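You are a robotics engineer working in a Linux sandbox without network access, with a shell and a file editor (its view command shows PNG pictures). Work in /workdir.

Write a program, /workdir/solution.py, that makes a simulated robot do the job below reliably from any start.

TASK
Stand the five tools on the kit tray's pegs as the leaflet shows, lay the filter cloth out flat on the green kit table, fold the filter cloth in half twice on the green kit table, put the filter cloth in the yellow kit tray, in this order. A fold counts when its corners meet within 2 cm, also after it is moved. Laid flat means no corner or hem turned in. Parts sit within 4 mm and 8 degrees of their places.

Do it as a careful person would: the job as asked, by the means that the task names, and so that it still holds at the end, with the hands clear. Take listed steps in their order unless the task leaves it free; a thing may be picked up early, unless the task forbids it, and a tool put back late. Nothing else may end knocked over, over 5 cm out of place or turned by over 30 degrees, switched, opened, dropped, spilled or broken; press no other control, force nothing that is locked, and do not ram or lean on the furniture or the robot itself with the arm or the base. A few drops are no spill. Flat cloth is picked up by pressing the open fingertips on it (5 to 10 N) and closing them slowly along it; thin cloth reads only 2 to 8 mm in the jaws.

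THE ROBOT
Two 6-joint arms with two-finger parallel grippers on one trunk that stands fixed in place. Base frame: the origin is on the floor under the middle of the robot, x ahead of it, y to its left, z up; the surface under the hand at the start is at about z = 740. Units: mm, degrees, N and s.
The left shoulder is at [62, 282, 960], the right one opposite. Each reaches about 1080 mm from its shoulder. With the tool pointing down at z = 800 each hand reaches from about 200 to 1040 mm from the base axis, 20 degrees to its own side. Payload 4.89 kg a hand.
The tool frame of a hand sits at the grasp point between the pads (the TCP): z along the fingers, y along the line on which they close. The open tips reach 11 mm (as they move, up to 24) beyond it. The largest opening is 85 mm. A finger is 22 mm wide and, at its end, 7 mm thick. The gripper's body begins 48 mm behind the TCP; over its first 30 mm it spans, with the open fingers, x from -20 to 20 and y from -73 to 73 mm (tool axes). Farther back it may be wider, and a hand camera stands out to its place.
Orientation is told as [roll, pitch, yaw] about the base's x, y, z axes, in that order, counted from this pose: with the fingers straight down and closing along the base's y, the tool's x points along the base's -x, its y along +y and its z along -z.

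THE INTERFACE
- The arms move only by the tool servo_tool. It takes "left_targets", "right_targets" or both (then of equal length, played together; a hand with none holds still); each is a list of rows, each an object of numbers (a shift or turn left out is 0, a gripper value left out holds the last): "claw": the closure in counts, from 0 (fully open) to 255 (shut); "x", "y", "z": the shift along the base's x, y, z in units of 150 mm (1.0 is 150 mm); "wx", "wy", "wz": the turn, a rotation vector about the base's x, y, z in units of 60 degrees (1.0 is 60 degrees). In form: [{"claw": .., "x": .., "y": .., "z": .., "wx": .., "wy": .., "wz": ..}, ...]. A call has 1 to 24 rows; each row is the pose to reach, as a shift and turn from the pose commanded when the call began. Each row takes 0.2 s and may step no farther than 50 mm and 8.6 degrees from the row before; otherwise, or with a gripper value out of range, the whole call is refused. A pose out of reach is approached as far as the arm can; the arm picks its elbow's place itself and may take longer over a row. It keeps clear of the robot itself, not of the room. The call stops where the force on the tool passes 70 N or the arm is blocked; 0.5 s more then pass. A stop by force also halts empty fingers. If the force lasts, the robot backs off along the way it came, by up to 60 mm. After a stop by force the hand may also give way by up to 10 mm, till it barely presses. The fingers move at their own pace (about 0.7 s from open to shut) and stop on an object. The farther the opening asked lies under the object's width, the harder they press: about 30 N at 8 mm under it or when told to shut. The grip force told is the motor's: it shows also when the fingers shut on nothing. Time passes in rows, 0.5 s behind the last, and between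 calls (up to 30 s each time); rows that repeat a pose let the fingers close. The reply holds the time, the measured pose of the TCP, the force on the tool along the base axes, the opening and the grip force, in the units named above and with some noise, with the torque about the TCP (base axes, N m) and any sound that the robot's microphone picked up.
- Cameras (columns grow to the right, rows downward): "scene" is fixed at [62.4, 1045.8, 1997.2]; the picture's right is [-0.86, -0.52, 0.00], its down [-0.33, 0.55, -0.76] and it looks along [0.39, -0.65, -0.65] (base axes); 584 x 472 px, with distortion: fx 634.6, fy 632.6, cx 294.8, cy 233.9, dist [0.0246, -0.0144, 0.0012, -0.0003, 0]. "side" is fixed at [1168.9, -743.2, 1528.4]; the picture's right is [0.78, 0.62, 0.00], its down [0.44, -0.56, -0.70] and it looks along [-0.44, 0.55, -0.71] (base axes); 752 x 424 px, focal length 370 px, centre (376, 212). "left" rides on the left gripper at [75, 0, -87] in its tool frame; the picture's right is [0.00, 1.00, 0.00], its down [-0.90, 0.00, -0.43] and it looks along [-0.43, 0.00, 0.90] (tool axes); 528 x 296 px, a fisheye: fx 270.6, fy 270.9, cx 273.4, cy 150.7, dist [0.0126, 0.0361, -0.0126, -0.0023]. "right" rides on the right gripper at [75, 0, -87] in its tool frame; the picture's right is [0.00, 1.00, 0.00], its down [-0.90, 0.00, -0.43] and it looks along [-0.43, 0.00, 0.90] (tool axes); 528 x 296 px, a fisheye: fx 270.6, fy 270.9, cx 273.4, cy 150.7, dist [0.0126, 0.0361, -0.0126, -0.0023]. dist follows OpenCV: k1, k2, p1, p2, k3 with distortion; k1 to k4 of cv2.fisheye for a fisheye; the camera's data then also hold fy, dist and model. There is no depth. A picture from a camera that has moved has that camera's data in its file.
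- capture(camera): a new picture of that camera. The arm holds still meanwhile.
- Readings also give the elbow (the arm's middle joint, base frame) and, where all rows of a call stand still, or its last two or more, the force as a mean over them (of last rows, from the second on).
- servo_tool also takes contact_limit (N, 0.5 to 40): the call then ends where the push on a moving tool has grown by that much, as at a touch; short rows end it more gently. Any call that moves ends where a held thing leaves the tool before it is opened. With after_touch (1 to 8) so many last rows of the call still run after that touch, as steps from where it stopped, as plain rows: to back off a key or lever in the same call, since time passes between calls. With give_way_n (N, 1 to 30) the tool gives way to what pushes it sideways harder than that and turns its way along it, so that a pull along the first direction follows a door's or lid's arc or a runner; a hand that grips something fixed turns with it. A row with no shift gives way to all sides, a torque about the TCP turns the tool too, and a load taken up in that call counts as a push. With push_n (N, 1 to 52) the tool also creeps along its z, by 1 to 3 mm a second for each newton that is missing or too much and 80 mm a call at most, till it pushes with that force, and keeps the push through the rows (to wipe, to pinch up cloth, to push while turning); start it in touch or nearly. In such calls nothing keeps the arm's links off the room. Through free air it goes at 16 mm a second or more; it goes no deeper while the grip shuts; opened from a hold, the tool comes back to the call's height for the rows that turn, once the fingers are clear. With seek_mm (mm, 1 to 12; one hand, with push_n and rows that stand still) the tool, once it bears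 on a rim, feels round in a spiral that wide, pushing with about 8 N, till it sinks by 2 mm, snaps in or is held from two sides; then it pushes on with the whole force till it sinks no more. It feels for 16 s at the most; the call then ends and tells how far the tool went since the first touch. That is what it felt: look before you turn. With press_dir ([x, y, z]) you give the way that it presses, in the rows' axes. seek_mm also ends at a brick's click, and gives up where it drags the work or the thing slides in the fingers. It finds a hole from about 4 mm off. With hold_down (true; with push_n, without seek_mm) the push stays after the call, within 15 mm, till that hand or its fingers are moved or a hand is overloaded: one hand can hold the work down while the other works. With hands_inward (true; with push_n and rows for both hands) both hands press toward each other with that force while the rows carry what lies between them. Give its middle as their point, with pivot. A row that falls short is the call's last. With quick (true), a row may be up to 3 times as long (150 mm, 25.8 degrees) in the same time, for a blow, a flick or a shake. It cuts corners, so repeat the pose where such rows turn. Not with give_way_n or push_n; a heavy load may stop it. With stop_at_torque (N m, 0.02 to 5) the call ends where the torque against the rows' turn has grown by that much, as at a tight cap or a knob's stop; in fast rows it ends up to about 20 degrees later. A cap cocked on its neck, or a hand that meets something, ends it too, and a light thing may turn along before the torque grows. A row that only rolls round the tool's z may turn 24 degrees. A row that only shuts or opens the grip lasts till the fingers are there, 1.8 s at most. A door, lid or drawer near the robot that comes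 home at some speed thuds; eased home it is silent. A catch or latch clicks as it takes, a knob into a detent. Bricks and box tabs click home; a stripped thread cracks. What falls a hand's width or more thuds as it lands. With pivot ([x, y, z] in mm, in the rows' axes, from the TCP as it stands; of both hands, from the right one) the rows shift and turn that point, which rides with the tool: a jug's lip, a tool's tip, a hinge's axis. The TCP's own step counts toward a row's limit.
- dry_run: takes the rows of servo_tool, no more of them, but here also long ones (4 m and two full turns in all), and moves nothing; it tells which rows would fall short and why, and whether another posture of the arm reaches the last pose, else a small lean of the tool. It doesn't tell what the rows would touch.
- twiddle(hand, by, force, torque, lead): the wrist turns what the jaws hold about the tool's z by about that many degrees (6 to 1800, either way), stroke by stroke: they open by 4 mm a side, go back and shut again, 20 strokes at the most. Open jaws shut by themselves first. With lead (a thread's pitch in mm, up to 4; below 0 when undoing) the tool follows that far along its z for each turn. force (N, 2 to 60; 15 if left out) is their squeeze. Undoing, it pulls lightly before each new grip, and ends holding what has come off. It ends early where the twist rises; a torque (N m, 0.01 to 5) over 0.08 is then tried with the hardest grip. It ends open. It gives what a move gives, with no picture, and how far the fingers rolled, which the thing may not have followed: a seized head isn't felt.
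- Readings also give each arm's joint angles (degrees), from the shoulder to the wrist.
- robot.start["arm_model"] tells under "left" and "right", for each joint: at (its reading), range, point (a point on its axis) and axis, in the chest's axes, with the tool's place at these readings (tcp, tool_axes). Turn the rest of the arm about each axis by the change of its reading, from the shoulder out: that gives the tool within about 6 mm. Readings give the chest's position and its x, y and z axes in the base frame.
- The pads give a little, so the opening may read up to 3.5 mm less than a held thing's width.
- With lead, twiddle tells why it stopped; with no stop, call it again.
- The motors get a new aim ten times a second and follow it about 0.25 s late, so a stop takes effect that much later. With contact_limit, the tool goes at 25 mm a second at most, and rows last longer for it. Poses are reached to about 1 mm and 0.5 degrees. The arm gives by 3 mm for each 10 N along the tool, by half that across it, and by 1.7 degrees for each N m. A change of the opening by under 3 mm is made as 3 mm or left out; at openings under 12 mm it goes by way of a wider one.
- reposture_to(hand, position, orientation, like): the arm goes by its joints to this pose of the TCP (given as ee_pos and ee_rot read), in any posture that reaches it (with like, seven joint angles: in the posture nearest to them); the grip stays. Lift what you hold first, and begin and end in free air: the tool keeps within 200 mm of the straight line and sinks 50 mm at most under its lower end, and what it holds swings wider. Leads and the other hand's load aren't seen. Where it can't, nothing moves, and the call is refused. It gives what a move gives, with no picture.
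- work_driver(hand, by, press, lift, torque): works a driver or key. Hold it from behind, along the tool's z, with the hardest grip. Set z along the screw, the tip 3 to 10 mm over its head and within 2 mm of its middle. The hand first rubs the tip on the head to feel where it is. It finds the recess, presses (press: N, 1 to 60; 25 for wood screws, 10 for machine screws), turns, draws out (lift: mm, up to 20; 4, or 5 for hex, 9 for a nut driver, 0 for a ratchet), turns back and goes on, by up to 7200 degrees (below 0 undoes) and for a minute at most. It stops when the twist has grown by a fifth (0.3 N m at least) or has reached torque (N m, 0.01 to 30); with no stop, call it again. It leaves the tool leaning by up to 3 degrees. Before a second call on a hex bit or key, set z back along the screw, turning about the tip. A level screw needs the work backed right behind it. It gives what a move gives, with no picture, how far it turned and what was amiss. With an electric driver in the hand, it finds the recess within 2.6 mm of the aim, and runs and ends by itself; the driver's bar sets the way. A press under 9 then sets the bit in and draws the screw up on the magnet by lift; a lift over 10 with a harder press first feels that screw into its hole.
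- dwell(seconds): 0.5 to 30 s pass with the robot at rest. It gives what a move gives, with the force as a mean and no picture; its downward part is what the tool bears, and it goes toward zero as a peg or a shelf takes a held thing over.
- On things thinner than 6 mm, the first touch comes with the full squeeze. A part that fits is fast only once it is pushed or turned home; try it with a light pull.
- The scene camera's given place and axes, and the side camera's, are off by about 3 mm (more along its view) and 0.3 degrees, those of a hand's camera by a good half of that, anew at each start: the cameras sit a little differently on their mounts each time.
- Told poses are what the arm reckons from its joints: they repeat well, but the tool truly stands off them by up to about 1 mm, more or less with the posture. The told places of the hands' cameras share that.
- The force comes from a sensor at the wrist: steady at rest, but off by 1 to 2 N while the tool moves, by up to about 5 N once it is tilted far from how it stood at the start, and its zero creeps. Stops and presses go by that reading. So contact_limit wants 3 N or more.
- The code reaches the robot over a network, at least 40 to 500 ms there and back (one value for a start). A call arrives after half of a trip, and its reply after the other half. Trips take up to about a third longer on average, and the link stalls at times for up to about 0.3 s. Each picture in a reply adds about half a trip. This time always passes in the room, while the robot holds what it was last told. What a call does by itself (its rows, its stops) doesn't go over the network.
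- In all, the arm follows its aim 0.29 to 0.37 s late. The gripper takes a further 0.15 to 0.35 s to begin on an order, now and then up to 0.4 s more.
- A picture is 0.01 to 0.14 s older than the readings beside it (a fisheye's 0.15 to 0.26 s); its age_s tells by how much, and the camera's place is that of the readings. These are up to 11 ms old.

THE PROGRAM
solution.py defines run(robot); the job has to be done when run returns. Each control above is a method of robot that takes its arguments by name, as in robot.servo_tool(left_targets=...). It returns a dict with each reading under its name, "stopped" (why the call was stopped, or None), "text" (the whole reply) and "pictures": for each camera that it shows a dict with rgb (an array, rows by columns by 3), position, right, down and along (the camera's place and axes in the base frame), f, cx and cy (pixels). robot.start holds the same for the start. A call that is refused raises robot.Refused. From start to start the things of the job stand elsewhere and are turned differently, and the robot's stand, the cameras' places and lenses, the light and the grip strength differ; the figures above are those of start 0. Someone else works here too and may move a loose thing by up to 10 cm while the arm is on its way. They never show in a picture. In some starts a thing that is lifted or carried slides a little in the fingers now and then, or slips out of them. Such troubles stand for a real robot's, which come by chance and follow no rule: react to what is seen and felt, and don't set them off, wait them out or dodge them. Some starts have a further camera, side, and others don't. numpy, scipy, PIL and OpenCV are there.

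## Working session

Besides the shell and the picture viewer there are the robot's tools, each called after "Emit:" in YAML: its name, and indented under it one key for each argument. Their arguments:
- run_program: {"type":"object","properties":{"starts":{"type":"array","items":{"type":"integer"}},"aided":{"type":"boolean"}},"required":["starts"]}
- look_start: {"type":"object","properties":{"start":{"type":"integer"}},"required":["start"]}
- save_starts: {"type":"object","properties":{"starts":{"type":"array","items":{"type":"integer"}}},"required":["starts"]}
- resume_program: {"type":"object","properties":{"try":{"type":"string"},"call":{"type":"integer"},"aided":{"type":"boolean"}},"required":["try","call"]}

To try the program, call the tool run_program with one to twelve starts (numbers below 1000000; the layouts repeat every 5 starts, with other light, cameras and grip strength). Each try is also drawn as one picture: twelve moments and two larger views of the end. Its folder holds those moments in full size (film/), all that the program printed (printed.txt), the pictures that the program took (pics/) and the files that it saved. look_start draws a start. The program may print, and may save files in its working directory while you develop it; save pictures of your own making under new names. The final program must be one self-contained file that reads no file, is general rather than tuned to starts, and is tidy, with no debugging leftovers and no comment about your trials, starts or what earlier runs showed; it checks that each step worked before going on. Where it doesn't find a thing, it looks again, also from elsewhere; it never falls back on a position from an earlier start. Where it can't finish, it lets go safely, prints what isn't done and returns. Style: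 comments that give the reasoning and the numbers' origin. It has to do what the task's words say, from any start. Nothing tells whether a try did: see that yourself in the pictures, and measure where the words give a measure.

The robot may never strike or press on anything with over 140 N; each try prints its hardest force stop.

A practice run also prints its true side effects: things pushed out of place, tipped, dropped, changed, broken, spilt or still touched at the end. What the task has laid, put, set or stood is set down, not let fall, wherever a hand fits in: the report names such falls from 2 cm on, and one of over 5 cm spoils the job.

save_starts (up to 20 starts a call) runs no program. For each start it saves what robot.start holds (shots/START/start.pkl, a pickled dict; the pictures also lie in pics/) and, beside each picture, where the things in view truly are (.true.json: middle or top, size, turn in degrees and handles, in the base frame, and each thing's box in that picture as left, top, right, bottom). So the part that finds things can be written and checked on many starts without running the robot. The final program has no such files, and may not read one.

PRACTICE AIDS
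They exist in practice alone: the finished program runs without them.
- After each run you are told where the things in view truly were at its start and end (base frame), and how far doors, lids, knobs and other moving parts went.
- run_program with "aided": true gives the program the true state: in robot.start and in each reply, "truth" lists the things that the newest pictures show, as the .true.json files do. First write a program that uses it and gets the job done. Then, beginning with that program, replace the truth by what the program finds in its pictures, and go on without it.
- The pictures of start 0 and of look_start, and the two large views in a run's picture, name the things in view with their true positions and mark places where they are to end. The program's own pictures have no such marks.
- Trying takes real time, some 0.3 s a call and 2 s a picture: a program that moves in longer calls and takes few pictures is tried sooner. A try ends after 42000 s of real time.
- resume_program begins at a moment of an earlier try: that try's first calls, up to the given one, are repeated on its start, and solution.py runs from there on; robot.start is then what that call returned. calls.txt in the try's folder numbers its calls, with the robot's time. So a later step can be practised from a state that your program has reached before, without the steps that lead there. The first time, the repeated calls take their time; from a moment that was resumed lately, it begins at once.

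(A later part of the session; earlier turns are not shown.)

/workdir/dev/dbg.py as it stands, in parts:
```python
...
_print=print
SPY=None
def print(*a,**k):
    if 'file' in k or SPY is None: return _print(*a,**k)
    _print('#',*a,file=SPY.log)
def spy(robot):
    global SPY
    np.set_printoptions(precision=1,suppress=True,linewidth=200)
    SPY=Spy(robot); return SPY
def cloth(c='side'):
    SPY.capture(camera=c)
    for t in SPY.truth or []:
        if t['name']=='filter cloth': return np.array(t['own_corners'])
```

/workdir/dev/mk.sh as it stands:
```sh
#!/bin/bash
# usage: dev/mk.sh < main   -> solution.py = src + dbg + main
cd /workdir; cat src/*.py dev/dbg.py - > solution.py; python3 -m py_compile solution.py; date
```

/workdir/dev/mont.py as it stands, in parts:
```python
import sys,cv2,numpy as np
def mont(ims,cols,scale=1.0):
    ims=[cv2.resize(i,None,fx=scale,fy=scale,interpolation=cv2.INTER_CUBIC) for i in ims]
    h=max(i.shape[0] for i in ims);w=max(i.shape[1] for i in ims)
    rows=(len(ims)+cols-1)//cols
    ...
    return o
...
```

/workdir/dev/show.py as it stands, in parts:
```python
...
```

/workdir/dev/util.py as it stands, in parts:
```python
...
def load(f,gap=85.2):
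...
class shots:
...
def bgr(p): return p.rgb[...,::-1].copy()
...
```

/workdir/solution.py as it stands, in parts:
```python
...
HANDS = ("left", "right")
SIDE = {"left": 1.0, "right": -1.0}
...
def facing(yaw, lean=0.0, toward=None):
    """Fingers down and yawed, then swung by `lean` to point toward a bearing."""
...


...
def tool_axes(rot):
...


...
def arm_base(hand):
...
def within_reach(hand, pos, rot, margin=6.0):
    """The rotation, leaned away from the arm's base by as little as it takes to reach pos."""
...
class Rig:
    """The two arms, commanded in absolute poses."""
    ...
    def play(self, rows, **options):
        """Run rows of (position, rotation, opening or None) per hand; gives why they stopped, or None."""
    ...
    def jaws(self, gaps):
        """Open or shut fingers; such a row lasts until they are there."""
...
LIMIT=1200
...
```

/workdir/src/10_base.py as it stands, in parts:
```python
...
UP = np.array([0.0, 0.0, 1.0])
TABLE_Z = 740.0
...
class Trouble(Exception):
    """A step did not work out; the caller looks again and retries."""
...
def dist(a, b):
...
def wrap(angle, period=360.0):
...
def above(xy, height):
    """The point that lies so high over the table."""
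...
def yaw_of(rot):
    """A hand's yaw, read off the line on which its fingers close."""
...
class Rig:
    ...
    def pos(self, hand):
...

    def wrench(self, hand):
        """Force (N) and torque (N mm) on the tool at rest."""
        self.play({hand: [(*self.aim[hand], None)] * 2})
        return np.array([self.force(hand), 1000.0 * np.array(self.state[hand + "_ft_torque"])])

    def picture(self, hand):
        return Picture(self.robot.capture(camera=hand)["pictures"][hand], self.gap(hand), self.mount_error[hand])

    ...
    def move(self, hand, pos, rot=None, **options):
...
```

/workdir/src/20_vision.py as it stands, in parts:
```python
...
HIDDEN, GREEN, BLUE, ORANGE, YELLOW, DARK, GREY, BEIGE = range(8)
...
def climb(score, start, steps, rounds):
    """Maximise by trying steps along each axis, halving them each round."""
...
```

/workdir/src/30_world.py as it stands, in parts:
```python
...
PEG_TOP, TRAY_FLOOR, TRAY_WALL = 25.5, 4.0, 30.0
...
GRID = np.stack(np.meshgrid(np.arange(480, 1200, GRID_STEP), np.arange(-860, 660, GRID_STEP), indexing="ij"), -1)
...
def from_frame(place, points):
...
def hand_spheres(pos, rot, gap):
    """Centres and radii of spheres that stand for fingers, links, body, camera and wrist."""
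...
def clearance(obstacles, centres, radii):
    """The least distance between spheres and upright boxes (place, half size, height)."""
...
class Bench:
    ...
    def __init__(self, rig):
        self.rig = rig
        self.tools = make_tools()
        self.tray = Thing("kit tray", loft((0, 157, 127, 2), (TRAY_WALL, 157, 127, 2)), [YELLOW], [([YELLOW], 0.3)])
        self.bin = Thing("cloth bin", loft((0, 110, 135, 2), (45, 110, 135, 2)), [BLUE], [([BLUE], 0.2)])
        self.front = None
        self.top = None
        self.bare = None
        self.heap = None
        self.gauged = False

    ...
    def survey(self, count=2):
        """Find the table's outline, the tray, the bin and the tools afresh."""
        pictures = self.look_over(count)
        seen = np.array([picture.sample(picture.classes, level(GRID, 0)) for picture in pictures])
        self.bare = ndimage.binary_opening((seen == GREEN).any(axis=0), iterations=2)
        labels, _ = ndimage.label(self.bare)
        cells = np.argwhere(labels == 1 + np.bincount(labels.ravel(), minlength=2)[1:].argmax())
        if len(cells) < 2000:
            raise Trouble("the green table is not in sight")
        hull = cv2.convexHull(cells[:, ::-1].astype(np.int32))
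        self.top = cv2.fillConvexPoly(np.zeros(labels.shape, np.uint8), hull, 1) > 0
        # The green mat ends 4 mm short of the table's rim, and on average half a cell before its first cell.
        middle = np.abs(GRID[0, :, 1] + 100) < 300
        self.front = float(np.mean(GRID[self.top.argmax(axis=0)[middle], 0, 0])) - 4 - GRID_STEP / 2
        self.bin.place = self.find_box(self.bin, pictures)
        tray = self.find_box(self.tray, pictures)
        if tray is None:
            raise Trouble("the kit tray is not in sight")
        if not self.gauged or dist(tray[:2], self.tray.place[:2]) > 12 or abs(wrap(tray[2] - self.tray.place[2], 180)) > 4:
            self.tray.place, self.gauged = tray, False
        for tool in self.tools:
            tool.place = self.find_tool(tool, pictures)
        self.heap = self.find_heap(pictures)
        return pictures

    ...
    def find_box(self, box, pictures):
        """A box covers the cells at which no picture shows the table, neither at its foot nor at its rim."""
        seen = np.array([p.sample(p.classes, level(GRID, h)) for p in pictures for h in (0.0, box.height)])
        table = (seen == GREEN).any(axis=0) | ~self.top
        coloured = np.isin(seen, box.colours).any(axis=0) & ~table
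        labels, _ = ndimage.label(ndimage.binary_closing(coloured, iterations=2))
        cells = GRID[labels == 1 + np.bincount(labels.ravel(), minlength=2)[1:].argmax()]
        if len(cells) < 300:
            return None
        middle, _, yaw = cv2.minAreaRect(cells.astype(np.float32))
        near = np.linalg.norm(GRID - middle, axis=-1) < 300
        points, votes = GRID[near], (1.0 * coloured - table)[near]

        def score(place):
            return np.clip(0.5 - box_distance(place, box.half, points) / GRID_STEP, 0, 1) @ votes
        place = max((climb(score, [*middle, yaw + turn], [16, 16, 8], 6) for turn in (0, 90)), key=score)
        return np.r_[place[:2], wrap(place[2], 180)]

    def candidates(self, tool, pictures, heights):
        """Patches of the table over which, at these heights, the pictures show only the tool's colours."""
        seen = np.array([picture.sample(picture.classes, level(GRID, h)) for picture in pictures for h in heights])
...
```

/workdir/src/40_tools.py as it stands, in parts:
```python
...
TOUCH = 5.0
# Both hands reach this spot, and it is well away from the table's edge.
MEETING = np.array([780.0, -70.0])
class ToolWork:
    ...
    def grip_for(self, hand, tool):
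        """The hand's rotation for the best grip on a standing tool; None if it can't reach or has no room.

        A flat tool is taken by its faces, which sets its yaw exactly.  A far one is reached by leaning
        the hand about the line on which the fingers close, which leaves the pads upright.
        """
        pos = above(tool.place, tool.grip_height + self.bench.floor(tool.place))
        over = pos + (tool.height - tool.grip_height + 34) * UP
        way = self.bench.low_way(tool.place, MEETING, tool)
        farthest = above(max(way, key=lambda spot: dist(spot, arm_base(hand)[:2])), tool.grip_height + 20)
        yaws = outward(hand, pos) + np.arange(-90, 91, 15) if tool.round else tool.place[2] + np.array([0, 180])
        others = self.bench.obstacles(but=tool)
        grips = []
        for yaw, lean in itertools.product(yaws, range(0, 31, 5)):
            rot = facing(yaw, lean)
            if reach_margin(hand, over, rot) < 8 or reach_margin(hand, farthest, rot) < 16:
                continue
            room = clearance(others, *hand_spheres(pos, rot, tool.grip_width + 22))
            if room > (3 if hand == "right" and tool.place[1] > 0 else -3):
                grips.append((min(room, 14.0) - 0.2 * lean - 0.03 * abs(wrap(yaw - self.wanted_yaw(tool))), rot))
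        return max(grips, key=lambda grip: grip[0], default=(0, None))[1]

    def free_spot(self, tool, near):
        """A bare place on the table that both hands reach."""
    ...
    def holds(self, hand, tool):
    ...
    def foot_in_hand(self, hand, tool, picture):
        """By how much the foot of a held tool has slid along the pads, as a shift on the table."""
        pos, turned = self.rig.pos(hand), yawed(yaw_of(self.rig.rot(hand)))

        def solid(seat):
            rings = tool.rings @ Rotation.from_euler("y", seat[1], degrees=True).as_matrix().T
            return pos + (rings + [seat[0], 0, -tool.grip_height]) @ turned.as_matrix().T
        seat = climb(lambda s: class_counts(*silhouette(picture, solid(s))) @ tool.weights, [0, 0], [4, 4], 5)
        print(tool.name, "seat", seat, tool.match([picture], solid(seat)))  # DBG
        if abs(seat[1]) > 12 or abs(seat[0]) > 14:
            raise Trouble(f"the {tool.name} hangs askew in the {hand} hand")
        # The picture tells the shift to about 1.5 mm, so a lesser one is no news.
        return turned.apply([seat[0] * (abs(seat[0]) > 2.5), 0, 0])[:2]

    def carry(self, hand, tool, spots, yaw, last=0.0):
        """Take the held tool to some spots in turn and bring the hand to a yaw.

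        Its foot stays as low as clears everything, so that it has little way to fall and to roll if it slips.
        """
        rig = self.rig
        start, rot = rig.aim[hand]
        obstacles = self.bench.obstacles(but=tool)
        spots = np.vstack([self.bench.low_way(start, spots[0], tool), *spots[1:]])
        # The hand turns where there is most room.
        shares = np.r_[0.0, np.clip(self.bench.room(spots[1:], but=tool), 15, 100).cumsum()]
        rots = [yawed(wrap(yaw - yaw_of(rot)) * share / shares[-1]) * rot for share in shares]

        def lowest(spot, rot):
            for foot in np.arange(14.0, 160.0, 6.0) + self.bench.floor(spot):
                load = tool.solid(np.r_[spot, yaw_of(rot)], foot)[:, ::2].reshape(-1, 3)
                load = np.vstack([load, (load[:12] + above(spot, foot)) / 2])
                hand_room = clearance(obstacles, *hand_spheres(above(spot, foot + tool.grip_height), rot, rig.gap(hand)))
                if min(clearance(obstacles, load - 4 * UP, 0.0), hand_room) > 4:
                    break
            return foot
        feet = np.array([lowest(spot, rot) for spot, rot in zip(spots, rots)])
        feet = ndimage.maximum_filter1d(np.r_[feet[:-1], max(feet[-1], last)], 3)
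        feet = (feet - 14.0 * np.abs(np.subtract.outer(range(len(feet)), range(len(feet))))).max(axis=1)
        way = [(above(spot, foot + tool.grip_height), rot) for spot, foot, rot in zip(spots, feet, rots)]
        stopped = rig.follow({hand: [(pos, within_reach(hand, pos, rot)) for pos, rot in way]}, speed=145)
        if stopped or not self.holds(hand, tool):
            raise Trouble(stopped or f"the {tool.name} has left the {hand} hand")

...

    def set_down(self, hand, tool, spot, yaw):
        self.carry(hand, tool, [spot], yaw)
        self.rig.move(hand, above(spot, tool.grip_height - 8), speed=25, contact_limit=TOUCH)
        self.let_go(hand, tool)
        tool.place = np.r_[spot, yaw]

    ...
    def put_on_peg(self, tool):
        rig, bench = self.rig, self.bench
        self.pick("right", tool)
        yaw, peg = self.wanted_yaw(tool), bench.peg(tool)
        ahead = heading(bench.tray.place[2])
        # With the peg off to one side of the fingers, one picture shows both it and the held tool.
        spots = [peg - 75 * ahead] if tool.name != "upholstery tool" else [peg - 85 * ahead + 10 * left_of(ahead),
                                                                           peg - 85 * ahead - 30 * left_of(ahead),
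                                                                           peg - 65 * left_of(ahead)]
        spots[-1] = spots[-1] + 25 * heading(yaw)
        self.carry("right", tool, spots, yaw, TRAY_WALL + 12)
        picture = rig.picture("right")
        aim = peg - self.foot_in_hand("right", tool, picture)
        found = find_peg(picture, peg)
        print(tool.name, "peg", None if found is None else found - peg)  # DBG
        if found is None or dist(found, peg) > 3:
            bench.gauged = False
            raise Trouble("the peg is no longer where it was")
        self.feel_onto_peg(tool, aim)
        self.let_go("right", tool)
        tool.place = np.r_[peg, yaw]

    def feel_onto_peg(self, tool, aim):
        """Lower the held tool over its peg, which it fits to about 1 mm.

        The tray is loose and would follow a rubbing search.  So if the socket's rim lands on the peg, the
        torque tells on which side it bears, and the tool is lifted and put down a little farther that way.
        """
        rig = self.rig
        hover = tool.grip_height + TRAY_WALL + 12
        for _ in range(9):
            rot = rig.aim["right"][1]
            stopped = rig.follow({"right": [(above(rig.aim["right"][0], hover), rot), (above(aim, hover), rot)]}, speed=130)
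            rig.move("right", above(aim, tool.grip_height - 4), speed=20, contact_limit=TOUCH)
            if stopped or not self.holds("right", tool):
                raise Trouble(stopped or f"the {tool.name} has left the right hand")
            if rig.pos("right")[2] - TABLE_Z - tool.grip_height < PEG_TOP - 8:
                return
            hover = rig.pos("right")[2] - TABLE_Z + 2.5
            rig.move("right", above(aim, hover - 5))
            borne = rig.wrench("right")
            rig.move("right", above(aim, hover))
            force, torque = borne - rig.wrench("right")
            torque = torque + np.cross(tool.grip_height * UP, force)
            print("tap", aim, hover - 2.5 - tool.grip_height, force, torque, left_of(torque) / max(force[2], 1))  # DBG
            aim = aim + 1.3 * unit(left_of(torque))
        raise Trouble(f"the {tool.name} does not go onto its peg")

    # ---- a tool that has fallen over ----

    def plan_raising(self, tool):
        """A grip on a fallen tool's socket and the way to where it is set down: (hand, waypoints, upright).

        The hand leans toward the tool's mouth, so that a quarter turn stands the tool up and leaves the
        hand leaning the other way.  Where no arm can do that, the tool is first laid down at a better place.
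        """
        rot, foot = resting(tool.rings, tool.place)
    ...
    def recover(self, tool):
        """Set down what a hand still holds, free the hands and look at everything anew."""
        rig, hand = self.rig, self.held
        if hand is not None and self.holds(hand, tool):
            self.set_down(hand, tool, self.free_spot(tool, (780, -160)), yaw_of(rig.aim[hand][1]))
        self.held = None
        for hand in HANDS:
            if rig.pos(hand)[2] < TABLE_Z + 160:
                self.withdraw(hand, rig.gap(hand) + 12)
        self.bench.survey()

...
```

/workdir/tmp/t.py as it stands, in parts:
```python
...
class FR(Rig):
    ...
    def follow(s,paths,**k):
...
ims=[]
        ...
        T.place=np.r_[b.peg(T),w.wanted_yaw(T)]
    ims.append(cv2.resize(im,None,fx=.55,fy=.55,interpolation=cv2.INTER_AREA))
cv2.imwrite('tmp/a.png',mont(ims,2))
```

```bash
cd /workdir; cat > dev/ev.py <<'E'
# events of a run: troubles, and what moved (aided)
import pickle,sys,glob,numpy as np
d=sorted(glob.glob('/workdir/runs/%03d_start%s'%(int(sys.argv[1]),sys.argv[2] if len(sys.argv)>2 else '*')))[0]
M={m['n']:m for m in pickle.load(open(d+'/meta.pkl','rb'))}; K={}; prev=''
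for l in open(d+'/log.txt').read().split('\n'):
    if l.startswith('#'):
        if ':' in l: print(prev[:120])
        print(l.split('; the comm')[0][:150])
    elif ' PIC ' in l:
        m=M[int(l.split()[0])]
        for t in m['truth'] or []:
            if 'tilt' not in t: continue
            k=t['name']
            if k in K and np.linalg.norm(np.subtract(t['centre'],K[k]))>3: print('    @',m['n'],'pic',l.split()[2],k,np.array(t['centre'],int).tolist(),'tilt',t['tilt'],'yaw',t['yaw'])
            K[k]=t['centre']
    else: prev=l
E
python3 dev/ev.py 10
```

```text
# [array([821.4, 353.4, 120.8]), array([661.4, 288.4,   0. ]), array([762.1, 229.4,   0. ]), array([750.2, 126. ,   0. ]), array([699.9,  37.4,  13.1]
    @ 24 pic 8 crevice tool [779, -99, 807] tilt 0 yaw -89.0
    @ 29 pic 9 crevice tool [841, -285, 836] tilt 5 yaw -90.0
# crevice tool seat [12.  13.5] 0.7508112058007383
28 t56/176 carry<put_on_peg R [842.3,-300.5,149.8] [0,0,90] F[0,1,0] g12.8
# crevice tool: the crevice tool hangs askew in the right hand
    @ 35 pic 10 crevice tool [737, -121, 807] tilt 0 yaw -89.0
    @ 46 pic 15 crevice tool [841, -292, 837] tilt 11 yaw -90.0
# crevice tool seat [11.5 12. ] 0.6856710765545966
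# crevice tool peg [ 0.3 -1.8]
# tap [ 917.5 -337.5] 39.200000000000045 [-0.7 -3.1  6.6] [324.8 114.4  20. ] [-17.3  49.2]
# tap [ 917.1 -336.2] 40.0 [-0.5 -0.8  4.5] [136.4 -54.  -10. ] [12.  30.3]
# tap [ 917.6 -335. ] 40.299999999999955 [-0.6 -1.7  5.3] [93.6 25.2 10. ] [-4.8 17.7]
# tap [ 917.2 -333.8] 40.89999999999998 [-0.4 -0.8  6. ] [26.4 56.8 50. ] [-9.5  4.4]
# tap [ 916.1 -333.2] 41.10000000000002 [ 0.2 -1.2  4.2] [159.6 -88.4 -20. ] [21. 38.]
# tap [ 916.7 -332.1] 41.299999999999955 [-0.4 -2.6  5. ] [350.8  26.8  20. ] [-5.4 70.2]
# tap [ 916.6 -330.8] 41.799999999999955 [ 0.2 -1.2  4.4] [149.6 -28.4   0. ] [ 6.5 34. ]
# tap [ 916.8 -329.5] 42.39999999999998 [-0.6  0.8  4.1] [-146.4  -84.8   10. ] [ 20.7 -35.7]
# tap [ 917.5 -330.6] 41.89999999999998 [-0.6 -1.5  4.2] [ 82.  -64.8  20. ] [15.4 19.5]
100 t147/521 wrench<feel_onto_peg R [917.4,-330.0,152.3] [0,0,90] F[0,-1,0] g12.8
# crevice tool: the crevice tool does not go onto its peg
    @ 106 pic 16 crevice tool [764, -193, 754] tilt 98 yaw -179.0
    @ 124 pic 22 crevice tool [721, -118, 807] tilt 0 yaw 159.0
    @ 132 pic 25 crevice tool [843, -300, 849] tilt 0 yaw 91.0
# crevice tool seat [-2.  0.] 0.9465921141424853
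# crevice tool peg [ 0.5 -1.2]
    @ 138 pic 26 crevice tool [918, -327, 811] tilt 0 yaw 91.0
    @ 148 pic 27 blower cone [739, -108, 755] tilt 101 yaw -5.0
    @ 148 pic 27 cloth bin [938, 177, 762] tilt 0 yaw -90.0
153 t252/879 jaws<pick R [739.2,-102.9,99.6] [0,0,85] F[0,0,0] g0.0
# blower cone: the fingers missed the blower cone
    @ 175 pic 35 blower cone [720, -114, 792] tilt 0 yaw 25.0
    @ 183 pic 38 blower cone [842, -345, 834] tilt 0 yaw 31.0
# blower cone seat [-1.8  0. ] 0.9489316663403249
# blower cone peg [-0.2 -1.7]
    @ 189 pic 39 blower cone [918, -370, 796] tilt 0 yaw 32.0
    @ 195 pic 40 dusting brush [841, -393, 813] tilt 3 yaw -53.0
# dusting brush seat [-12.   13.5] 0.8606605561141143
194 t334/1157 carry<put_on_peg R [842.7,-398.9,111.9] [0,-20,90] F[1,-3,-1] g55.7
# dusting brush: the dusting brush hangs askew in the right hand
    @ 203 pic 41 dusting brush [737, -133, 778] tilt 0 yaw -53.0
    @ 203 pic 41 cloth bin [957, 173, 762] tilt 0 yaw -88.0
    @ 214 pic 46 dusting brush [842, -398, 820] tilt 0 yaw -46.0
# dusting brush seat [ 1. -2.] 0.9732203254944093
# dusting brush peg [-0.2 -1.8]
```

```bash
cd /workdir; awk '$1>=13&&$1<=34 || $1>=137&&$1<=147 || $1>=188&&$1<=200' runs/010_start3/log.txt | grep -v '^#' | cut -c1-150; sed -i 's/for run,st in (.*):$/for run,st in ((10,3),):/; s/fx=.55,fy=.55/fx=1,fy=1/; s/mont(ims,2)/ims[0]/' tmp/t.py; cat >> tmp/t.py <<'E'
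print(b.bin.place,b.heap,[t for t in S.meta[0]['truth'] if 'bin' in t['name']])
cv2.imwrite('tmp/a.png',np.vstack([ims[0][:,:1056],np.hstack([bgr(S[0]),bgr(S[2])])]))
E
python3 tmp/t.py
```

```text
13 t25/79 pick<pass_over L [821.6,353.2,167.0] [0,0,121] F[1,0,0] g85.1 R [600.4,-519.9,249.4] [0,0,0] F[0,0,0] g85.1
14 PIC 7 left pick<pass_over
15 t27/86 pick<pass_over L [824.7,354.9,163.2] [0,0,122] F[1,-1,0] g35.5
16 t30/94 pick<pass_over L [824.6,354.8,108.5] [0,0,122] F[0,-1,0] g35.5
17 t31/99 jaws<pick L [824.6,354.8,108.5] [0,0,122] F[0,0,0] g14.1
18 t37/119 carry<set_down L [779.2,-75.9,122.7] [0,0,93] F[0,0,-1] g14.1
19 t38/123 carry<set_down L [779.9,-99.8,122.3] [0,0,90] F[0,0,0] g14.1
20 t40/129 set_down<pass_over L [779.6,-100.1,108.2] [0,0,90] F[-1,0,1] g14.1 stopped in row 5 (left hand): TOUCH
21 t41/133 jaws<let_go L [779.6,-100.1,108.3] [0,0,90] F[0,0,0] g24.0
22 t43/137 let_go<set_down L [779.9,-99.1,179.8] [0,0,90] F[0,-1,0] g24.0
23 t46/146 pick<put_on_peg L [600.0,420.3,250.1] [0,0,0] F[1,-1,0] g85.1 R [780.5,-99.3,166.4] [0,0,90] F[0,-1,0] g85.1
24 PIC 8 right pick<put_on_peg
25 t48/153 pick<put_on_peg R [779.2,-99.0,162.6] [0,0,90] F[0,-1,0] g36.5
26 t52/161 pick<put_on_peg R [779.3,-99.6,107.9] [0,0,90] F[0,0,0] g36.5
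27 t53/166 jaws<pick R [779.3,-99.6,107.9] [0,0,90] F[1,0,0] g14.1
28 t56/176 carry<put_on_peg R [842.3,-300.5,149.8] [0,0,90] F[0,1,0] g12.8
29 PIC 9 right put_on_peg<stand
30 t59/190 carry<set_down R [740.2,-140.0,122.3] [0,0,90] F[0,0,0] g12.8
31 t60/195 set_down<recover R [740.3,-139.9,122.1] [0,0,90] F[-1,-1,1] g12.8 stopped in row 3 (right hand): TOUCH
32 t62/199 jaws<let_go R [740.3,-140.0,122.2] [0,0,90] F[0,-1,0] g22.7
33 t63/203 let_go<set_down R [740.2,-139.9,193.6] [0,0,90] F[0,0,-1] g22.7
34 t66/212 look_over<survey L [729.7,200.1,289.8] [0,10,0] F[-1,-1,0] g85.1 R [729.8,-419.9,289.9] [0,10,0] F[0,-1,0] g85.1
137 t223/772 pick<pass_over L [661.9,287.7,135.9] [0,-1,78] F[0,-1,0] g85.1 R [600.0,-518.2,249.9] [0,0,0] F[0,-1,0] g84.8
138 PIC 26 left pick<pass_over
139 t225/779 pick<pass_over L [663.2,289.1,132.3] [0,-1,78] F[0,-1,0] g36.8
140 t228/786 pick<pass_over L [662.8,289.3,99.9] [0,-1,78] F[0,0,1] g36.8
141 t229/791 jaws<pick L [662.8,289.4,99.8] [0,-1,78] F[0,-1,1] g16.0
142 t235/823 carry<set_down L [806.1,-48.0,127.9] [0,0,78] F[-1,-1,0] g15.2
143 t236/829 carry<set_down L [760.1,-99.7,113.7] [0,0,78] F[0,0,-2] g15.2
144 t238/838 set_down<pass_over L [760.3,-99.9,91.9] [0,0,78] F[1,-2,0] g15.2
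145 t240/843 jaws<let_go L [760.3,-99.9,92.0] [0,0,78] F[0,-1,0] g25.3
146 t241/847 let_go<set_down L [760.0,-100.1,141.4] [0,0,78] F[1,-1,-1] g25.3
147 t245/856 pick<put_on_peg L [600.1,420.0,250.0] [0,0,0] F[0,0,0] g85.1 R [760.2,-98.4,135.3] [0,0,84] F[-1,-1,0] g84.8
188 t319/1104 pick<put_on_peg R [753.1,206.0,116.2] [0,-20,73] F[1,-2,0] g85.1
189 PIC 39 right pick<put_on_peg
190 t321/1111 pick<put_on_peg R [761.6,224.6,112.0] [0,-20,73] F[2,-4,-1] g76.5
191 t323/1116 pick<put_on_peg R [761.6,224.9,77.7] [0,-20,73] F[2,-3,0] g76.5
192 t326/1122 jaws<pick R [761.6,224.9,78.1] [0,-20,73] F[2,-4,0] g55.7
193 t331/1149 carry<put_on_peg R [816.1,-246.2,100.1] [0,-20,88] F[0,-2,-1] g55.7
194 t334/1157 carry<put_on_peg R [842.7,-398.9,111.9] [0,-20,90] F[1,-3,-1] g55.7
195 PIC 40 right put_on_peg<stand
196 t338/1173 carry<set_down R [740.4,-139.6,83.6] [0,-20,90] F[1,-3,-2] g55.7
197 t339/1178 set_down<recover R [740.5,-139.6,78.1] [0,-20,90] F[2,-3,0] g55.7 stopped in row 4 (right hand): TOUCH
198 t340/1181 jaws<let_go R [740.4,-139.6,78.0] [0,-20,90] F[1,-3,-1] g65.6
199 t342/1184 let_go<set_down R [740.4,-139.6,129.0] [0,-20,90] F[1,-4,0] g65.6
200 t343/1189 jaws<withdraw R [740.4,-139.6,129.1] [0,-20,90] F[1,-3,-1] g77.6
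3 crevice left 121 0 max foot 14 rows 25 extra lean 0 0.3
3 blower  right 80 10 max foot 86 rows 31 extra lean 0 0.4
3 dusting right 73 15 max foot 56 rows 29 extra lean 0 0.4
3 stepped right 83 0 max foot 42 rows 27 extra lean 0 0.4
3 upholst right 13 0 max foot 42 rows 26 extra lean 0 0.2
[931.1 172.2   0.2] (array([925.5, 269.5,  45. ]), array([ 78.5, 101.8]), 90.0) [{'name': 'cloth bin', 'centre': [932.0, 172.0, 762.0], 'size': [270.0, 220.0, 45.0], 'yaw': -89.0, 'tilt': 0, 'foot_top_z': [740.0, 785.0]}]
```

View /workdir/tmp/a.png

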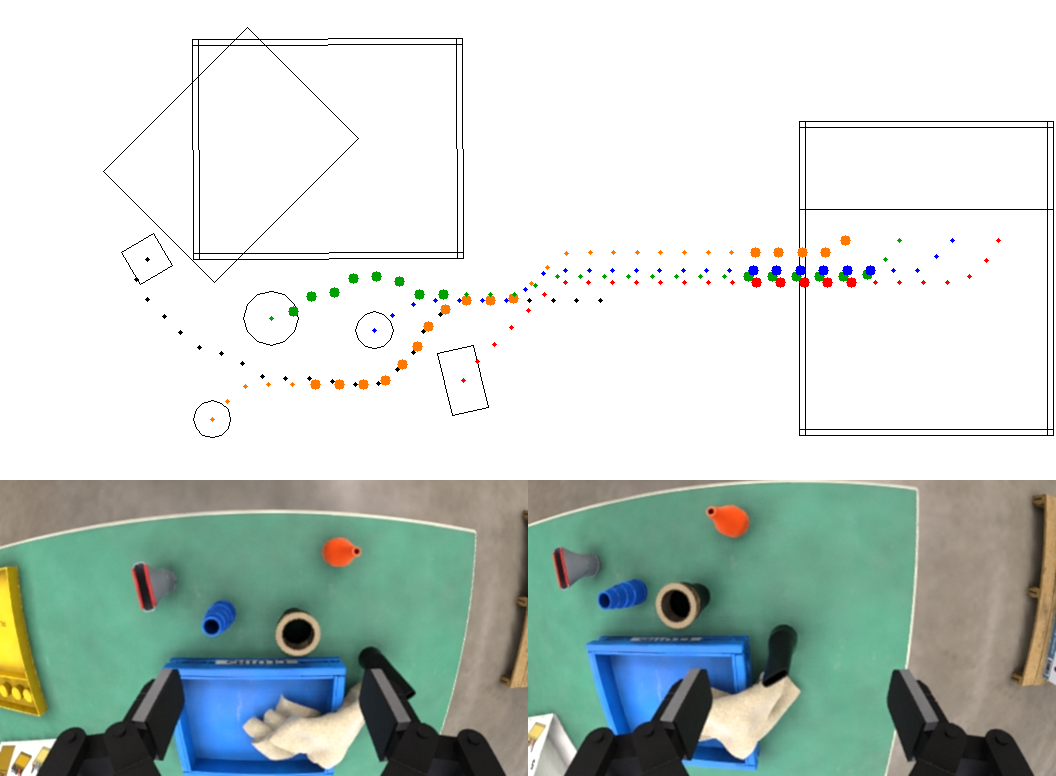

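```bash
cd /workdir; python3 - <<'E'
f='src/30_world.py'; s=open(f).read()
s=s.replace("        self.bare = None\n","        self.green = np.zeros(GRID.shape[:2], bool)\n")
s=s.replace("""        self.bare = ndimage.binary_opening((seen == GREEN).any(axis=0), iterations=2)
        labels, _ = ndimage.label(self.bare)
""","""        self.green |= ndimage.binary_opening((seen == GREEN).any(axis=0), iterations=2)
        labels, _ = ndimage.label(self.green)
""")
s=s.replace("""        table = (seen == GREEN).any(axis=0) | ~self.top
        coloured = np.isin(seen, box.colours).any(axis=0) & ~table
""","""        table = (seen == GREEN).any(axis=0)
        coloured = np.isin(seen, box.colours).any(axis=0) & ~table & self.top
""")
s=s.replace("""        place = max((climb(score, [*middle, yaw + turn], [16, 16, 8], 6) for turn in (0, 90)), key=score)
""","""        place = max((climb(score, [*middle, yaw + turn], [16, 16, 8], 6) for turn in (0, 90)), key=score)
        # A box that is seen only in part fits in more ways than one: it stays where it was if that fits as well.
        if box.place is not None and score(box.place) > 0.93 * score(place):
            return box.place
""")
s=s.replace("""        if not self.gauged or dist(tray[:2], self.tray.place[:2]) > 12 or abs(wrap(tray[2] - self.tray.place[2], 180)) > 4:
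""","""        if tray is not self.tray.place:
""")
open(f,'w').write(s)
f='src/10_base.py'; s=open(f).read()
a=s.index("    def wrench"); b=s.index("    def picture")
s=s[:a]+s[b:]
open(f,'w').write(s)
f='src/40_tools.py'; s=open(f).read()
s=s.replace("abs(seat[1]) > 12 or abs(seat[0]) > 14","abs(seat[1]) > 8 or abs(seat[0]) > 7")
s=s.replace("def carry(self, hand, tool, spots, yaw, last=0.0):","def carry(self, hand, tool, spots, yaw, last=0.0, least=14.0):")
s=s.replace("np.arange(14.0, 160.0, 6.0)","np.arange(least, 160.0, 6.0)")
s=s.replace("clearance(obstacles, load - 4 * UP, 0.0)","clearance(obstacles, load - SAG * UP, 0.0)")
s=s.replace("# Both hands reach this","# A tool may slide down in the fingers by about this much and still be held.\nSAG = 15.0\n# Both hands reach this")
s=s.replace("def set_down(self, hand, tool, spot, yaw):\n        self.carry(hand, tool, [spot], yaw)","def set_down(self, hand, tool, spot, yaw, **how):\n        self.carry(hand, tool, [spot], yaw, **how)")
s=s.replace("spots, yaw, TRAY_WALL + 12)","spots, yaw, last=TRAY_WALL + SAG + 5)")
a=s.index("    def feel_onto_peg"); b=s.index("    # ---- a tool that has fallen")
s=s[:a]+'''    def feel_onto_peg(self, tool, aim):
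        """Lower the held tool over its peg, which it fits to little more than 1 mm.

        The tray is loose and would follow a rubbing search.  So if the socket's rim lands on the peg, the
        tool is lifted and put down again a little aside, first along the pads, which don't centre it.
        """
        rig = self.rig
        hover, rot = tool.grip_height + TRAY_WALL + SAG, rig.aim["right"][1]
        for aside in [(0, 0), (1.6, 0), (-1.6, 0), (0.8, 1.4), (-0.8, -1.4), (0.8, -1.4), (-0.8, 1.4), (3.2, 0), (-3.2, 0)]:
            spot = from_frame(np.r_[aim, yaw_of(rot)], aside)
            stopped = rig.follow({"right": [(above(rig.aim["right"][0], hover), rot), (above(spot, hover), rot)]}, speed=130)
            rig.move("right", above(spot, tool.grip_height - 4), speed=20, contact_limit=TOUCH)
            if stopped or not self.holds("right", tool):
                raise Trouble(stopped or f"the {tool.name} has left the right hand")
            hover = rig.pos("right")[2] - TABLE_Z + 3
            print("tap", aside, hover - 3 - tool.grip_height)  # DBG
            if hover - 3 - tool.grip_height < PEG_TOP - 5:
                return
        raise Trouble(f"the {tool.name} does not go onto its peg")

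'''+s[b:]
s=s.replace('''        rig, hand = self.rig, self.held
        if hand is not None and self.holds(hand, tool):
            self.set_down(hand, tool, self.free_spot(tool, (780, -160)), yaw_of(rig.aim[hand][1]))
        self.held = None
''','''        rig, hand = self.rig, self.held
        if hand is not None and self.holds(hand, tool):
            return self.set_down(hand, tool, self.free_spot(tool, MEETING), yaw_of(rig.aim[hand][1]), least=SAG + 7)
        self.held = None
''').replace('"""Set down what a hand still holds, free the hands and look at everything anew."""','"""Set down what a hand still holds, to take it anew; else free the hands and look at everything."""')
s=s.replace("""            if room > (3 if hand == "right" and tool.place[1] > 0 else -3):
""","""            if room > (3 if hand == "right" and tool.place[1] > 0 else -3):
                # A leaning hand is wider, which on the way may force the tool up over its neighbours.
                room = min(room, *(clearance(others, *hand_spheres(above(spot, tool.grip_height + 14), rot, tool.grip_width))
                                   for spot in way[:12]))
""")
open(f,'w').write(s)
E
sed -i 's/for run,st in (.*):$/for run,st in ((9,0),(8,1),(8,2),(8,4),(10,3),):/' tmp/t.py; cat >> tmp/t.py <<'E'
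for i in range(len(S)-1):
    if S.meta[i]['where'].startswith('look') and S.meta[i]['cam']=='left':
        b.look_over=lambda c:[S[i],S[i+1]]; b.survey(); print(i,b.bin.place,b.tray.place,b.front)
E
python3 tmp/t.py > tmp/o; head -25 tmp/o | awk '{print $1,$2,$3,$5,$8,$13,$14}' | paste - - - - -; tail -n +27 tmp/o
```

```text
0 crevice left 0 14 0 0.3	0 blower left 0 14 0 0.8	0 dusting right 30 54 0 0.3	0 stepped right 0 54 0 1.0	0 upholst right 5 54 0 0.2
1 crevice left 0 14 0 0.3	1 blower right 10 54 0 0.9	1 dusting right 20 68 0 0.4	1 stepped right 5 54 0 0.7	1 upholst right 0 54 0 0.2
2 crevice left 0 14 0 0.3	2 blower right 10 54 0 0.8	2 dusting right 15 54 0 0.6	2 stepped right 10 54 0 0.9	2 upholst right 0 54 0 0.3
4 crevice left 0 14 0 0.3	4 blower right 10 54 0 0.8	4 dusting right 25 54 0 0.4	4 stepped right 10 54 0 0.9	4 upholst right 0 54 0 0.4
3 crevice left 0 14 0 0.3	3 blower right 10 54 0 0.8	3 dusting right 20 68 0 0.5	3 stepped right 0 54 0 0.9	3 upholst right 0 54 0 0.2
0 [931.1 172.2   0.2] [ 802. -426.    0.] 599.0
2 [931.1 172.2   0.2] [ 802. -426.    0.] 599.0
10 [931.1 172.2   0.2] [ 802. -426.    0.] 599.0
12 [931.1 172.2   0.2] [ 802. -426.    0.] 599.0
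16 [931.1 172.2   0.2] [ 802. -426.    0.] 599.0
18 [931.1 172.2   0.2] [ 802. -426.    0.] 599.0
22 [931.1 172.2   0.2] [ 802. -426.    0.] 599.0
29 [931.1 172.2   0.2] [ 802. -426.    0.] 599.0
31 [935. 178.   0.] [ 802. -426.    0.] 599.0
35 [935. 178.   0.] [ 802. -426.    0.] 599.0
41 [956.1 173.    1.3] [ 802. -426.    0.] 599.0
43 [956.1 173.    1.3] [ 802. -426.    0.] 599.0
```

```bash
cd /workdir
ls runs/007_start0/pics/*.png | xargs -n1 basename | tr '\n' ' '; echo; ls runs/005_start0/pics/*.png | xargs -n1 basename | tr '\n' ' '; echo;  ls runs/004_start0/pics/*.png | xargs -n1 basename | tr '\n' ' '; echo; cut -c1-100 runs/007_start0/calls.txt | tail -8; sed -n '/^def run/,$p' runs/007_start0/solution.py; cat runs/007_start0/printed.txt | cut -c1-200 | tail -12
python3 - <<'E'
import sys,glob; sys.path.insert(0,'dev')
from util import *
fs=sorted(glob.glob('runs/007_start0/pics/*.png'))[-9:]
cv2.imwrite('tmp/a.png',mont([cv2.resize(cv2.imread(f),(440,248)) for f in fs],3))
E
```

```text
047_right.png 055_right.png 063_right.png 065_side.png 
023_right.png 028_right.png 030_right.png 034_left.png 037_side.png 039_side.png 040_left.png 041_right.png 042_scene.png 
000_left.png 000_right.png 000_scene.png 000_side.png 004_left.png 007_side.png 008_scene.png 009_left.png 011_side.png 012_scene.png 013_right.png 015_side.png 020_side.png 021_left.png 033_right.png 
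41 70.9 s capture
42 72.5 s servo_tool
43 75.7 s servo_tool
44 79.2 s servo_tool
45 81.2 s servo_tool
46 84.2 s servo_tool
47 84.3 s capture
48 84.5 s capture
def run(robot):
    b=Rig(robot)
    C=cloth(b,'right')[:,:2]
    b.move('right',above((700,-230),150),facing(0))
    smooth(b,{'left':(C[1]+[15,-20],C[1]+[15,-5]),'right':(C[2]+[13,10],C[2]+[0,-45])})
    C=view(b)
    b.move('right',above((800,-230),150),facing(0))
    smooth(b,{'left':(C[0]+[-15,-20],C[0]+[-15,-20]),'right':(C[3]+[-30,40],C[3]+[-20,-5])})
    C=view(b); cloth(b,'side')
right [[915, 52, 741], [627, 13, 741], [670, -238, 743], [949, -261, 761]] sides [291, 255, 281, 315] top 761.0 open 0.87
smoothed l 67.4 7073 [641.9, 6.8, 765.8] [0.6, -2.5, 4.6] 5.6 0.5 None
smoothed r 67.4 7073 [670.3, -280.8, 765.4] [0.1, 5.0, 4.9] 5.6 0.1 None
right [[911, 45, 741], [623, 10, 741], [658, -274, 743], [939, -240, 761]] sides [290, 286, 284, 287] top 761.0 open 0.88
smoothed l 79.2 7129 [894.4, 26.3, 765.9] [1.0, -1.2, 4.0] 4.4 0.1 None
smoothed r 79.2 7129 [919.3, -246.8, 765.4] [-1.0, 2.2, 3.8] 4.8 0.1 None
right [[919, 34, 741], [630, 3, 741], [660, -275, 743], [942, -267, 765]] sides [291, 280, 283, 303] top 765.0 open 0.88
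side [[919, 34, 741], [630, 3, 741], [660, -275, 743], [942, -267, 765]] sides [291, 280, 283, 303] top 765.0 open 0.88
```

View /workdir/tmp/a.png

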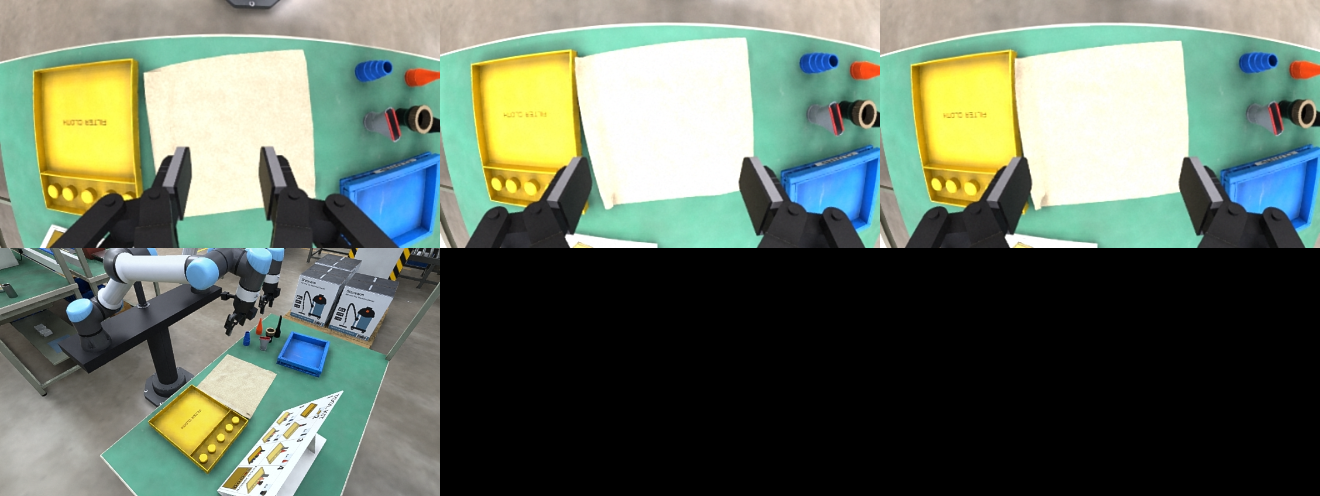

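```bash
cd /workdir; sed -n '/^def smooth/,/^def run/p' runs/007_start0/solution.py; sed -n '/^def pinch/,/^def /p' runs/005_start0/solution.py | head -30; cat > dev/exp.py <<'E'

def press_drag(b,paths,rots=None,force=4,step=12):
    rots=rots or {h:facing(0) for h in paths}
    R={h:within_reach(h,above(max(p,key=lambda q:dist(q,arm_base(h)[:2])),60),rots[h]) for h,p in paths.items()}
    b.follow({h:[(above(p[0],80),R[h]),(above(p[0],30),R[h])] for h,p in paths.items()},gap=0)
    n=[int(max(dist(p[i],p[i+1]) for p in paths.values())/step)+1 for i in range(len(next(iter(paths.values())))-1)]
    b.play({h:[(above(p[0],30),R[h],None)]*2+[(above(np.add(p[i],np.subtract(p[i+1],p[i])*k/m),30),R[h],None) for i,m in enumerate(n) for k in range(1,m+1)] for h,p in paths.items()},push_n=force,press_dir=[0,0,-1])
    b.follow({h:[(b.aim[h][0]+50*UP,R[h])] for h in paths})
def tipto(p,rot): return (np.asarray(p,float)-23.6*tool_axes(rot)[:,2],rot)
def sideways(h,lean): return facing(-90*SIDE[h],lean,0)
def rep(c='side'):
    C=cloth(c)
    if C is not None:
        t=[t for t in SPY.truth if t['name']=='filter cloth'][0]
        _print(SPY.n,(C-[0,0,740]).astype(int).tolist(),[int(dist(C[i],C[i-3])) for i in range(4)],t['lies_open'],t['top_z']-740,'gaps',SPY.last['left_finger_gap'],SPY.last['right_finger_gap'])
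    return C
E
sed -i 's#dev/dbg.py -#dev/dbg.py dev/exp.py -#' dev/mk.sh
dev/mk.sh <<'E'
def run(robot):
    b=Rig(spy(robot))
    press_drag(b,{'left':[(679,-25),(617,-20)],'right':[(703,-240),(617,-235)]})
    Y={'left':-10,'right':-265}
    b.follow({h:[tipto((545,Y[h],800),sideways(h,60)),tipto((545,Y[h],742),sideways(h,60))] for h in HANDS},gap=50)
    rep('left'); rep('right')
    b.follow({h:[tipto((595,Y[h],742),sideways(h,60))] for h in HANDS},speed=100)
    b.jaws({h:0 for h in HANDS})
    rep('left'); rep('right')
    b.follow({h:[tipto((610,Y[h],860),sideways(h,30)),tipto((610,Y[h],1075),sideways(h,0))] for h in HANDS},speed=200)
    rep('side'); rep('scene'); rep('left'); rep('right')
E
```

```text
def smooth(b,G,push=5):
    # G: hand->(from,to)
    R={h:lean_to_reach(h,above(max(G[h],key=lambda p:dist(p,arm_base(h)[:2])),70),0) for h in G}
    P={h:[above(p,0)-tool_axes(R[h])[:,2]*24+UP*11*abs(tool_axes(R[h])[2,0]) for p in G[h]] for h in G}
    b.follow({h:[(P[h][0]+UP*50,R[h]),(P[h][0]+UP*3,R[h])] for h in G},gap=5)
    n=8
    b.play({h:[(*b.aim[h],None)]*3+[(b.aim[h][0]+(P[h][1]-P[h][0])*i/n,R[h],None) for i in range(1,n+1)] for h in G},push_n=push,press_dir=[0,0,-1])
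    for h in G: st(b,h,'smoothed')
    b.follow({h:[(b.aim[h][0]+UP*50,R[h])] for h in G})
def view(b,x=760,y=-130):
    b.follow({'left':[(above((700,250),200),facing(0))],'right':[(above((x,y),300),facing(0,-15))]},gap=85)
    return cloth(b,'right')[:,:2]
def run(robot):
def pinch(b,h,xy,yaw,gap=45,n=6,push=7):
    rot=lean_to_reach(h,above(xy,60),yaw)
    z=tool_axes(rot)[:,2]
    p=above(xy,0)-z*tip_reach(gap)
    b.follow({h:[(p+UP*70,rot),(p+UP*10,rot)]},gap=gap)
    b.play({h:[(*b.aim[h],gap)]*4+[(*b.aim[h],gap*(1-i/n)) for i in range(1,n+1)]},push_n=push); st(b,h,'pinched')
def run(robot):
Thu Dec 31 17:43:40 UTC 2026
```

Emit:
resume_program:
  try: "runs/007_start0"
  call: 46
  aided: true

```text
start 0: the program ran to its end; ended at 104 s after 15 calls; force stops 0; side effects: wk cloth is still touched; picture: runs/011_start0/film.png
truly, at the start (base frame, mm): crevice tool middle [763.0, 327.0, 807.0], turned -56.0 degrees; blower cone middle [661.0, 285.0, 792.0], turned -100.0 degrees; dusting brush middle [749.0, 252.0, 778.0], turned -87.0 degrees; stepped adaptor middle [661.0, 145.0, 781.0], turned -68.0 degrees; upholstery tool middle [760.0, 167.0, 777.0], turned -64.0 degrees; filter cloth middle [940.0, 253.0, 772.0], its own corners [[887.0, 219.0, 749.0], [941.0, 145.0, 749.0], [999.0, 251.0, 765.0], [958.0, 372.0, 774.0]], 19% lying open; green kit table top [965.0, -100.0, 740.0], turned -90.0 degrees; yellow kit tray top [762.0, -425.0, 744.0], turned -90.0 degrees; kit tray middle [805.0, -425.0, 755.0], turned -90.0 degrees
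truly, at the end (base frame, mm): crevice tool middle [763.0, 327.0, 807.0], turned -56.0 degrees; blower cone middle [661.0, 285.0, 792.0], turned -100.0 degrees; dusting brush middle [749.0, 252.0, 778.0], turned -87.0 degrees; stepped adaptor middle [661.0, 145.0, 781.0], turned -68.0 degrees; upholstery tool middle [760.0, 167.0, 777.0], turned -64.0 degrees; filter cloth middle [606.0, -255.0, 887.0], its own corners [[643.0, -170.0, 741.0], [603.0, -330.0, 831.0], [611.0, -268.0, 1087.0], [619.0, -293.0, 800.0]], 13% lying open; green kit table top [965.0, -100.0, 740.0], turned -90.0 degrees; yellow kit tray top [762.0, -426.0, 744.0], turned -90.0 degrees; kit tray middle [805.0, -426.0, 755.0], turned -90.0 degrees
5 [[864, 21, 1], [580, 12, -21], [581, -270, 0], [863, -277, 25]] [284, 282, 283, 298] 0.86 25.0 gaps 50.3 50.0
6 [[864, 21, 1], [580, 12, -21], [581, -270, 0], [863, -277, 25]] [284, 282, 283, 298] 0.86 25.0 gaps 50.3 50.0
9 [[864, 20, 1], [581, 13, -22], [582, -268, 8], [860, -277, 24]] [284, 282, 278, 297] 0.86 24.0 gaps 0.0 2.4
10 [[864, 20, 1], [581, 13, -22], [582, -268, 8], [860, -277, 24]] [284, 282, 278, 297] 0.86 24.0 gaps 0.0 2.4
12 [[643, -170, 1], [608, -329, 91], [611, -268, 347], [623, -292, 61]] [186, 263, 287, 137] 0.13 348.0 gaps 0.0 2.0
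13 [[643, -170, 1], [621, -322, 90], [611, -268, 347], [632, -291, 61]] [177, 262, 287, 135] 0.13 348.0 gaps 0.0 2.0
14 [[643, -170, 1], [618, -321, 89], [611, -268, 347], [630, -289, 61]] [176, 263, 287, 133] 0.13 348.0 gaps 0.0 2.0
15 [[643, -170, 1], [608, -326, 90], [611, -268, 347], [621, -290, 60]] [182, 263, 288, 135] 0.13 348.0 gaps 0.0 2.0
```

```bash
cd /workdir; cut -c1-170 runs/011_start0/log.txt | grep -v PIC; python3 dev/show.py 11 - 0:5 3 440
```

```text
1 t88/790 press_drag L [677.7,-24.0,29.5] [0,0,0] F[1,1,0] g0.0 R [702.5,-239.3,29.4] [0,0,0] F[0,0,0] g0.0
2 t90/817 press_drag L [616.2,-18.9,25.1] [0,0,0] F[2,1,3] g0.0 R [616.7,-234.5,25.2] [0,0,0] F[1,-1,4] g0.0
3 t92/830 press_drag L [615.7,-19.0,72.5] [0,0,0] F[1,1,0] g0.0 R [616.3,-234.5,72.8] [0,0,0] F[0,0,-1] g0.0
4 t95/846  L [524.5,-10.4,11.8] [60,0,-90] F[0,2,0] g50.3 R [524.2,-264.9,11.7] [-60,0,90] F[0,1,0] g50.0
7 t97/862  L [574.5,-9.8,11.4] [60,0,-90] F[0,1,-1] g50.3 R [575.0,-264.9,11.2] [-60,0,90] F[0,1,0] g50.0
8 t99/885 jaws L [574.4,-9.7,11.4] [60,0,-90] F[0,1,-1] g0.0 R [574.8,-264.8,11.7] [-60,0,90] F[0,1,2] g2.4
11 t103/946  L [609.6,-10.6,356.6] [0,0,-90] F[0,1,0] g0.0 R [610.2,-264.5,356.0] [0,0,90] F[0,0,-1] g2.0
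```

View /workdir/tmp/a.png

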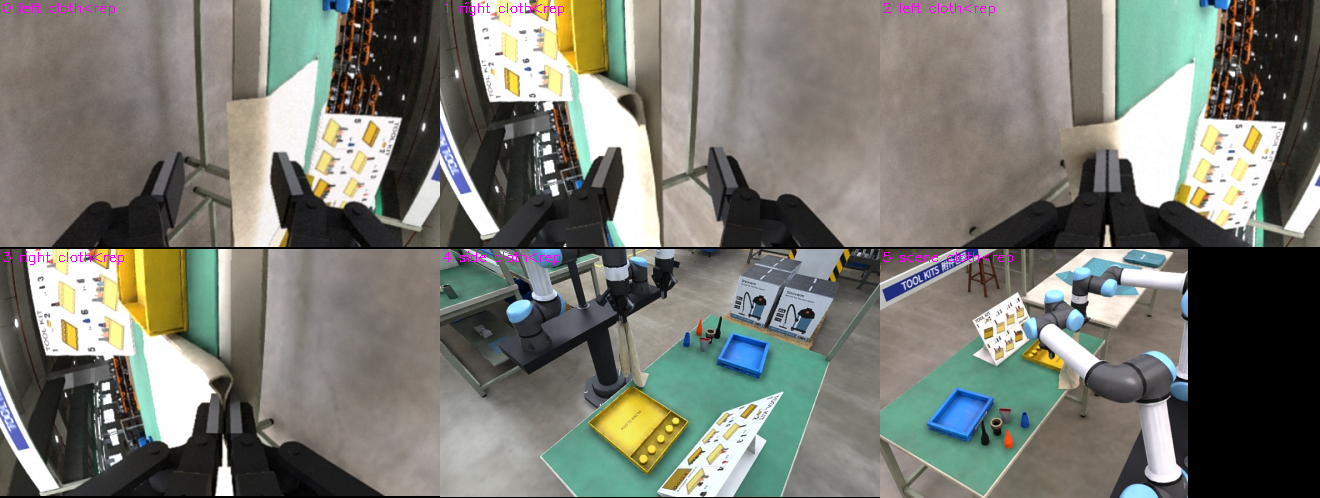

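```bash
cd /workdir; python3 - <<'E'
import sys,glob; sys.path.insert(0,'dev')
from util import *
S=shots(11)
z=lambda p,x,y,w,h,s:cv2.resize(bgr(p)[y:y+h,x:x+w],None,fx=s,fy=s,interpolation=cv2.INTER_CUBIC)
cv2.imwrite('tmp/a.png',np.hstack([z(S[1],170,70,100,100,4),z(S[3],200,110,100,100,4),z(S[0],250,80,100,100,4)]))
E
```

```text
(no output)
```

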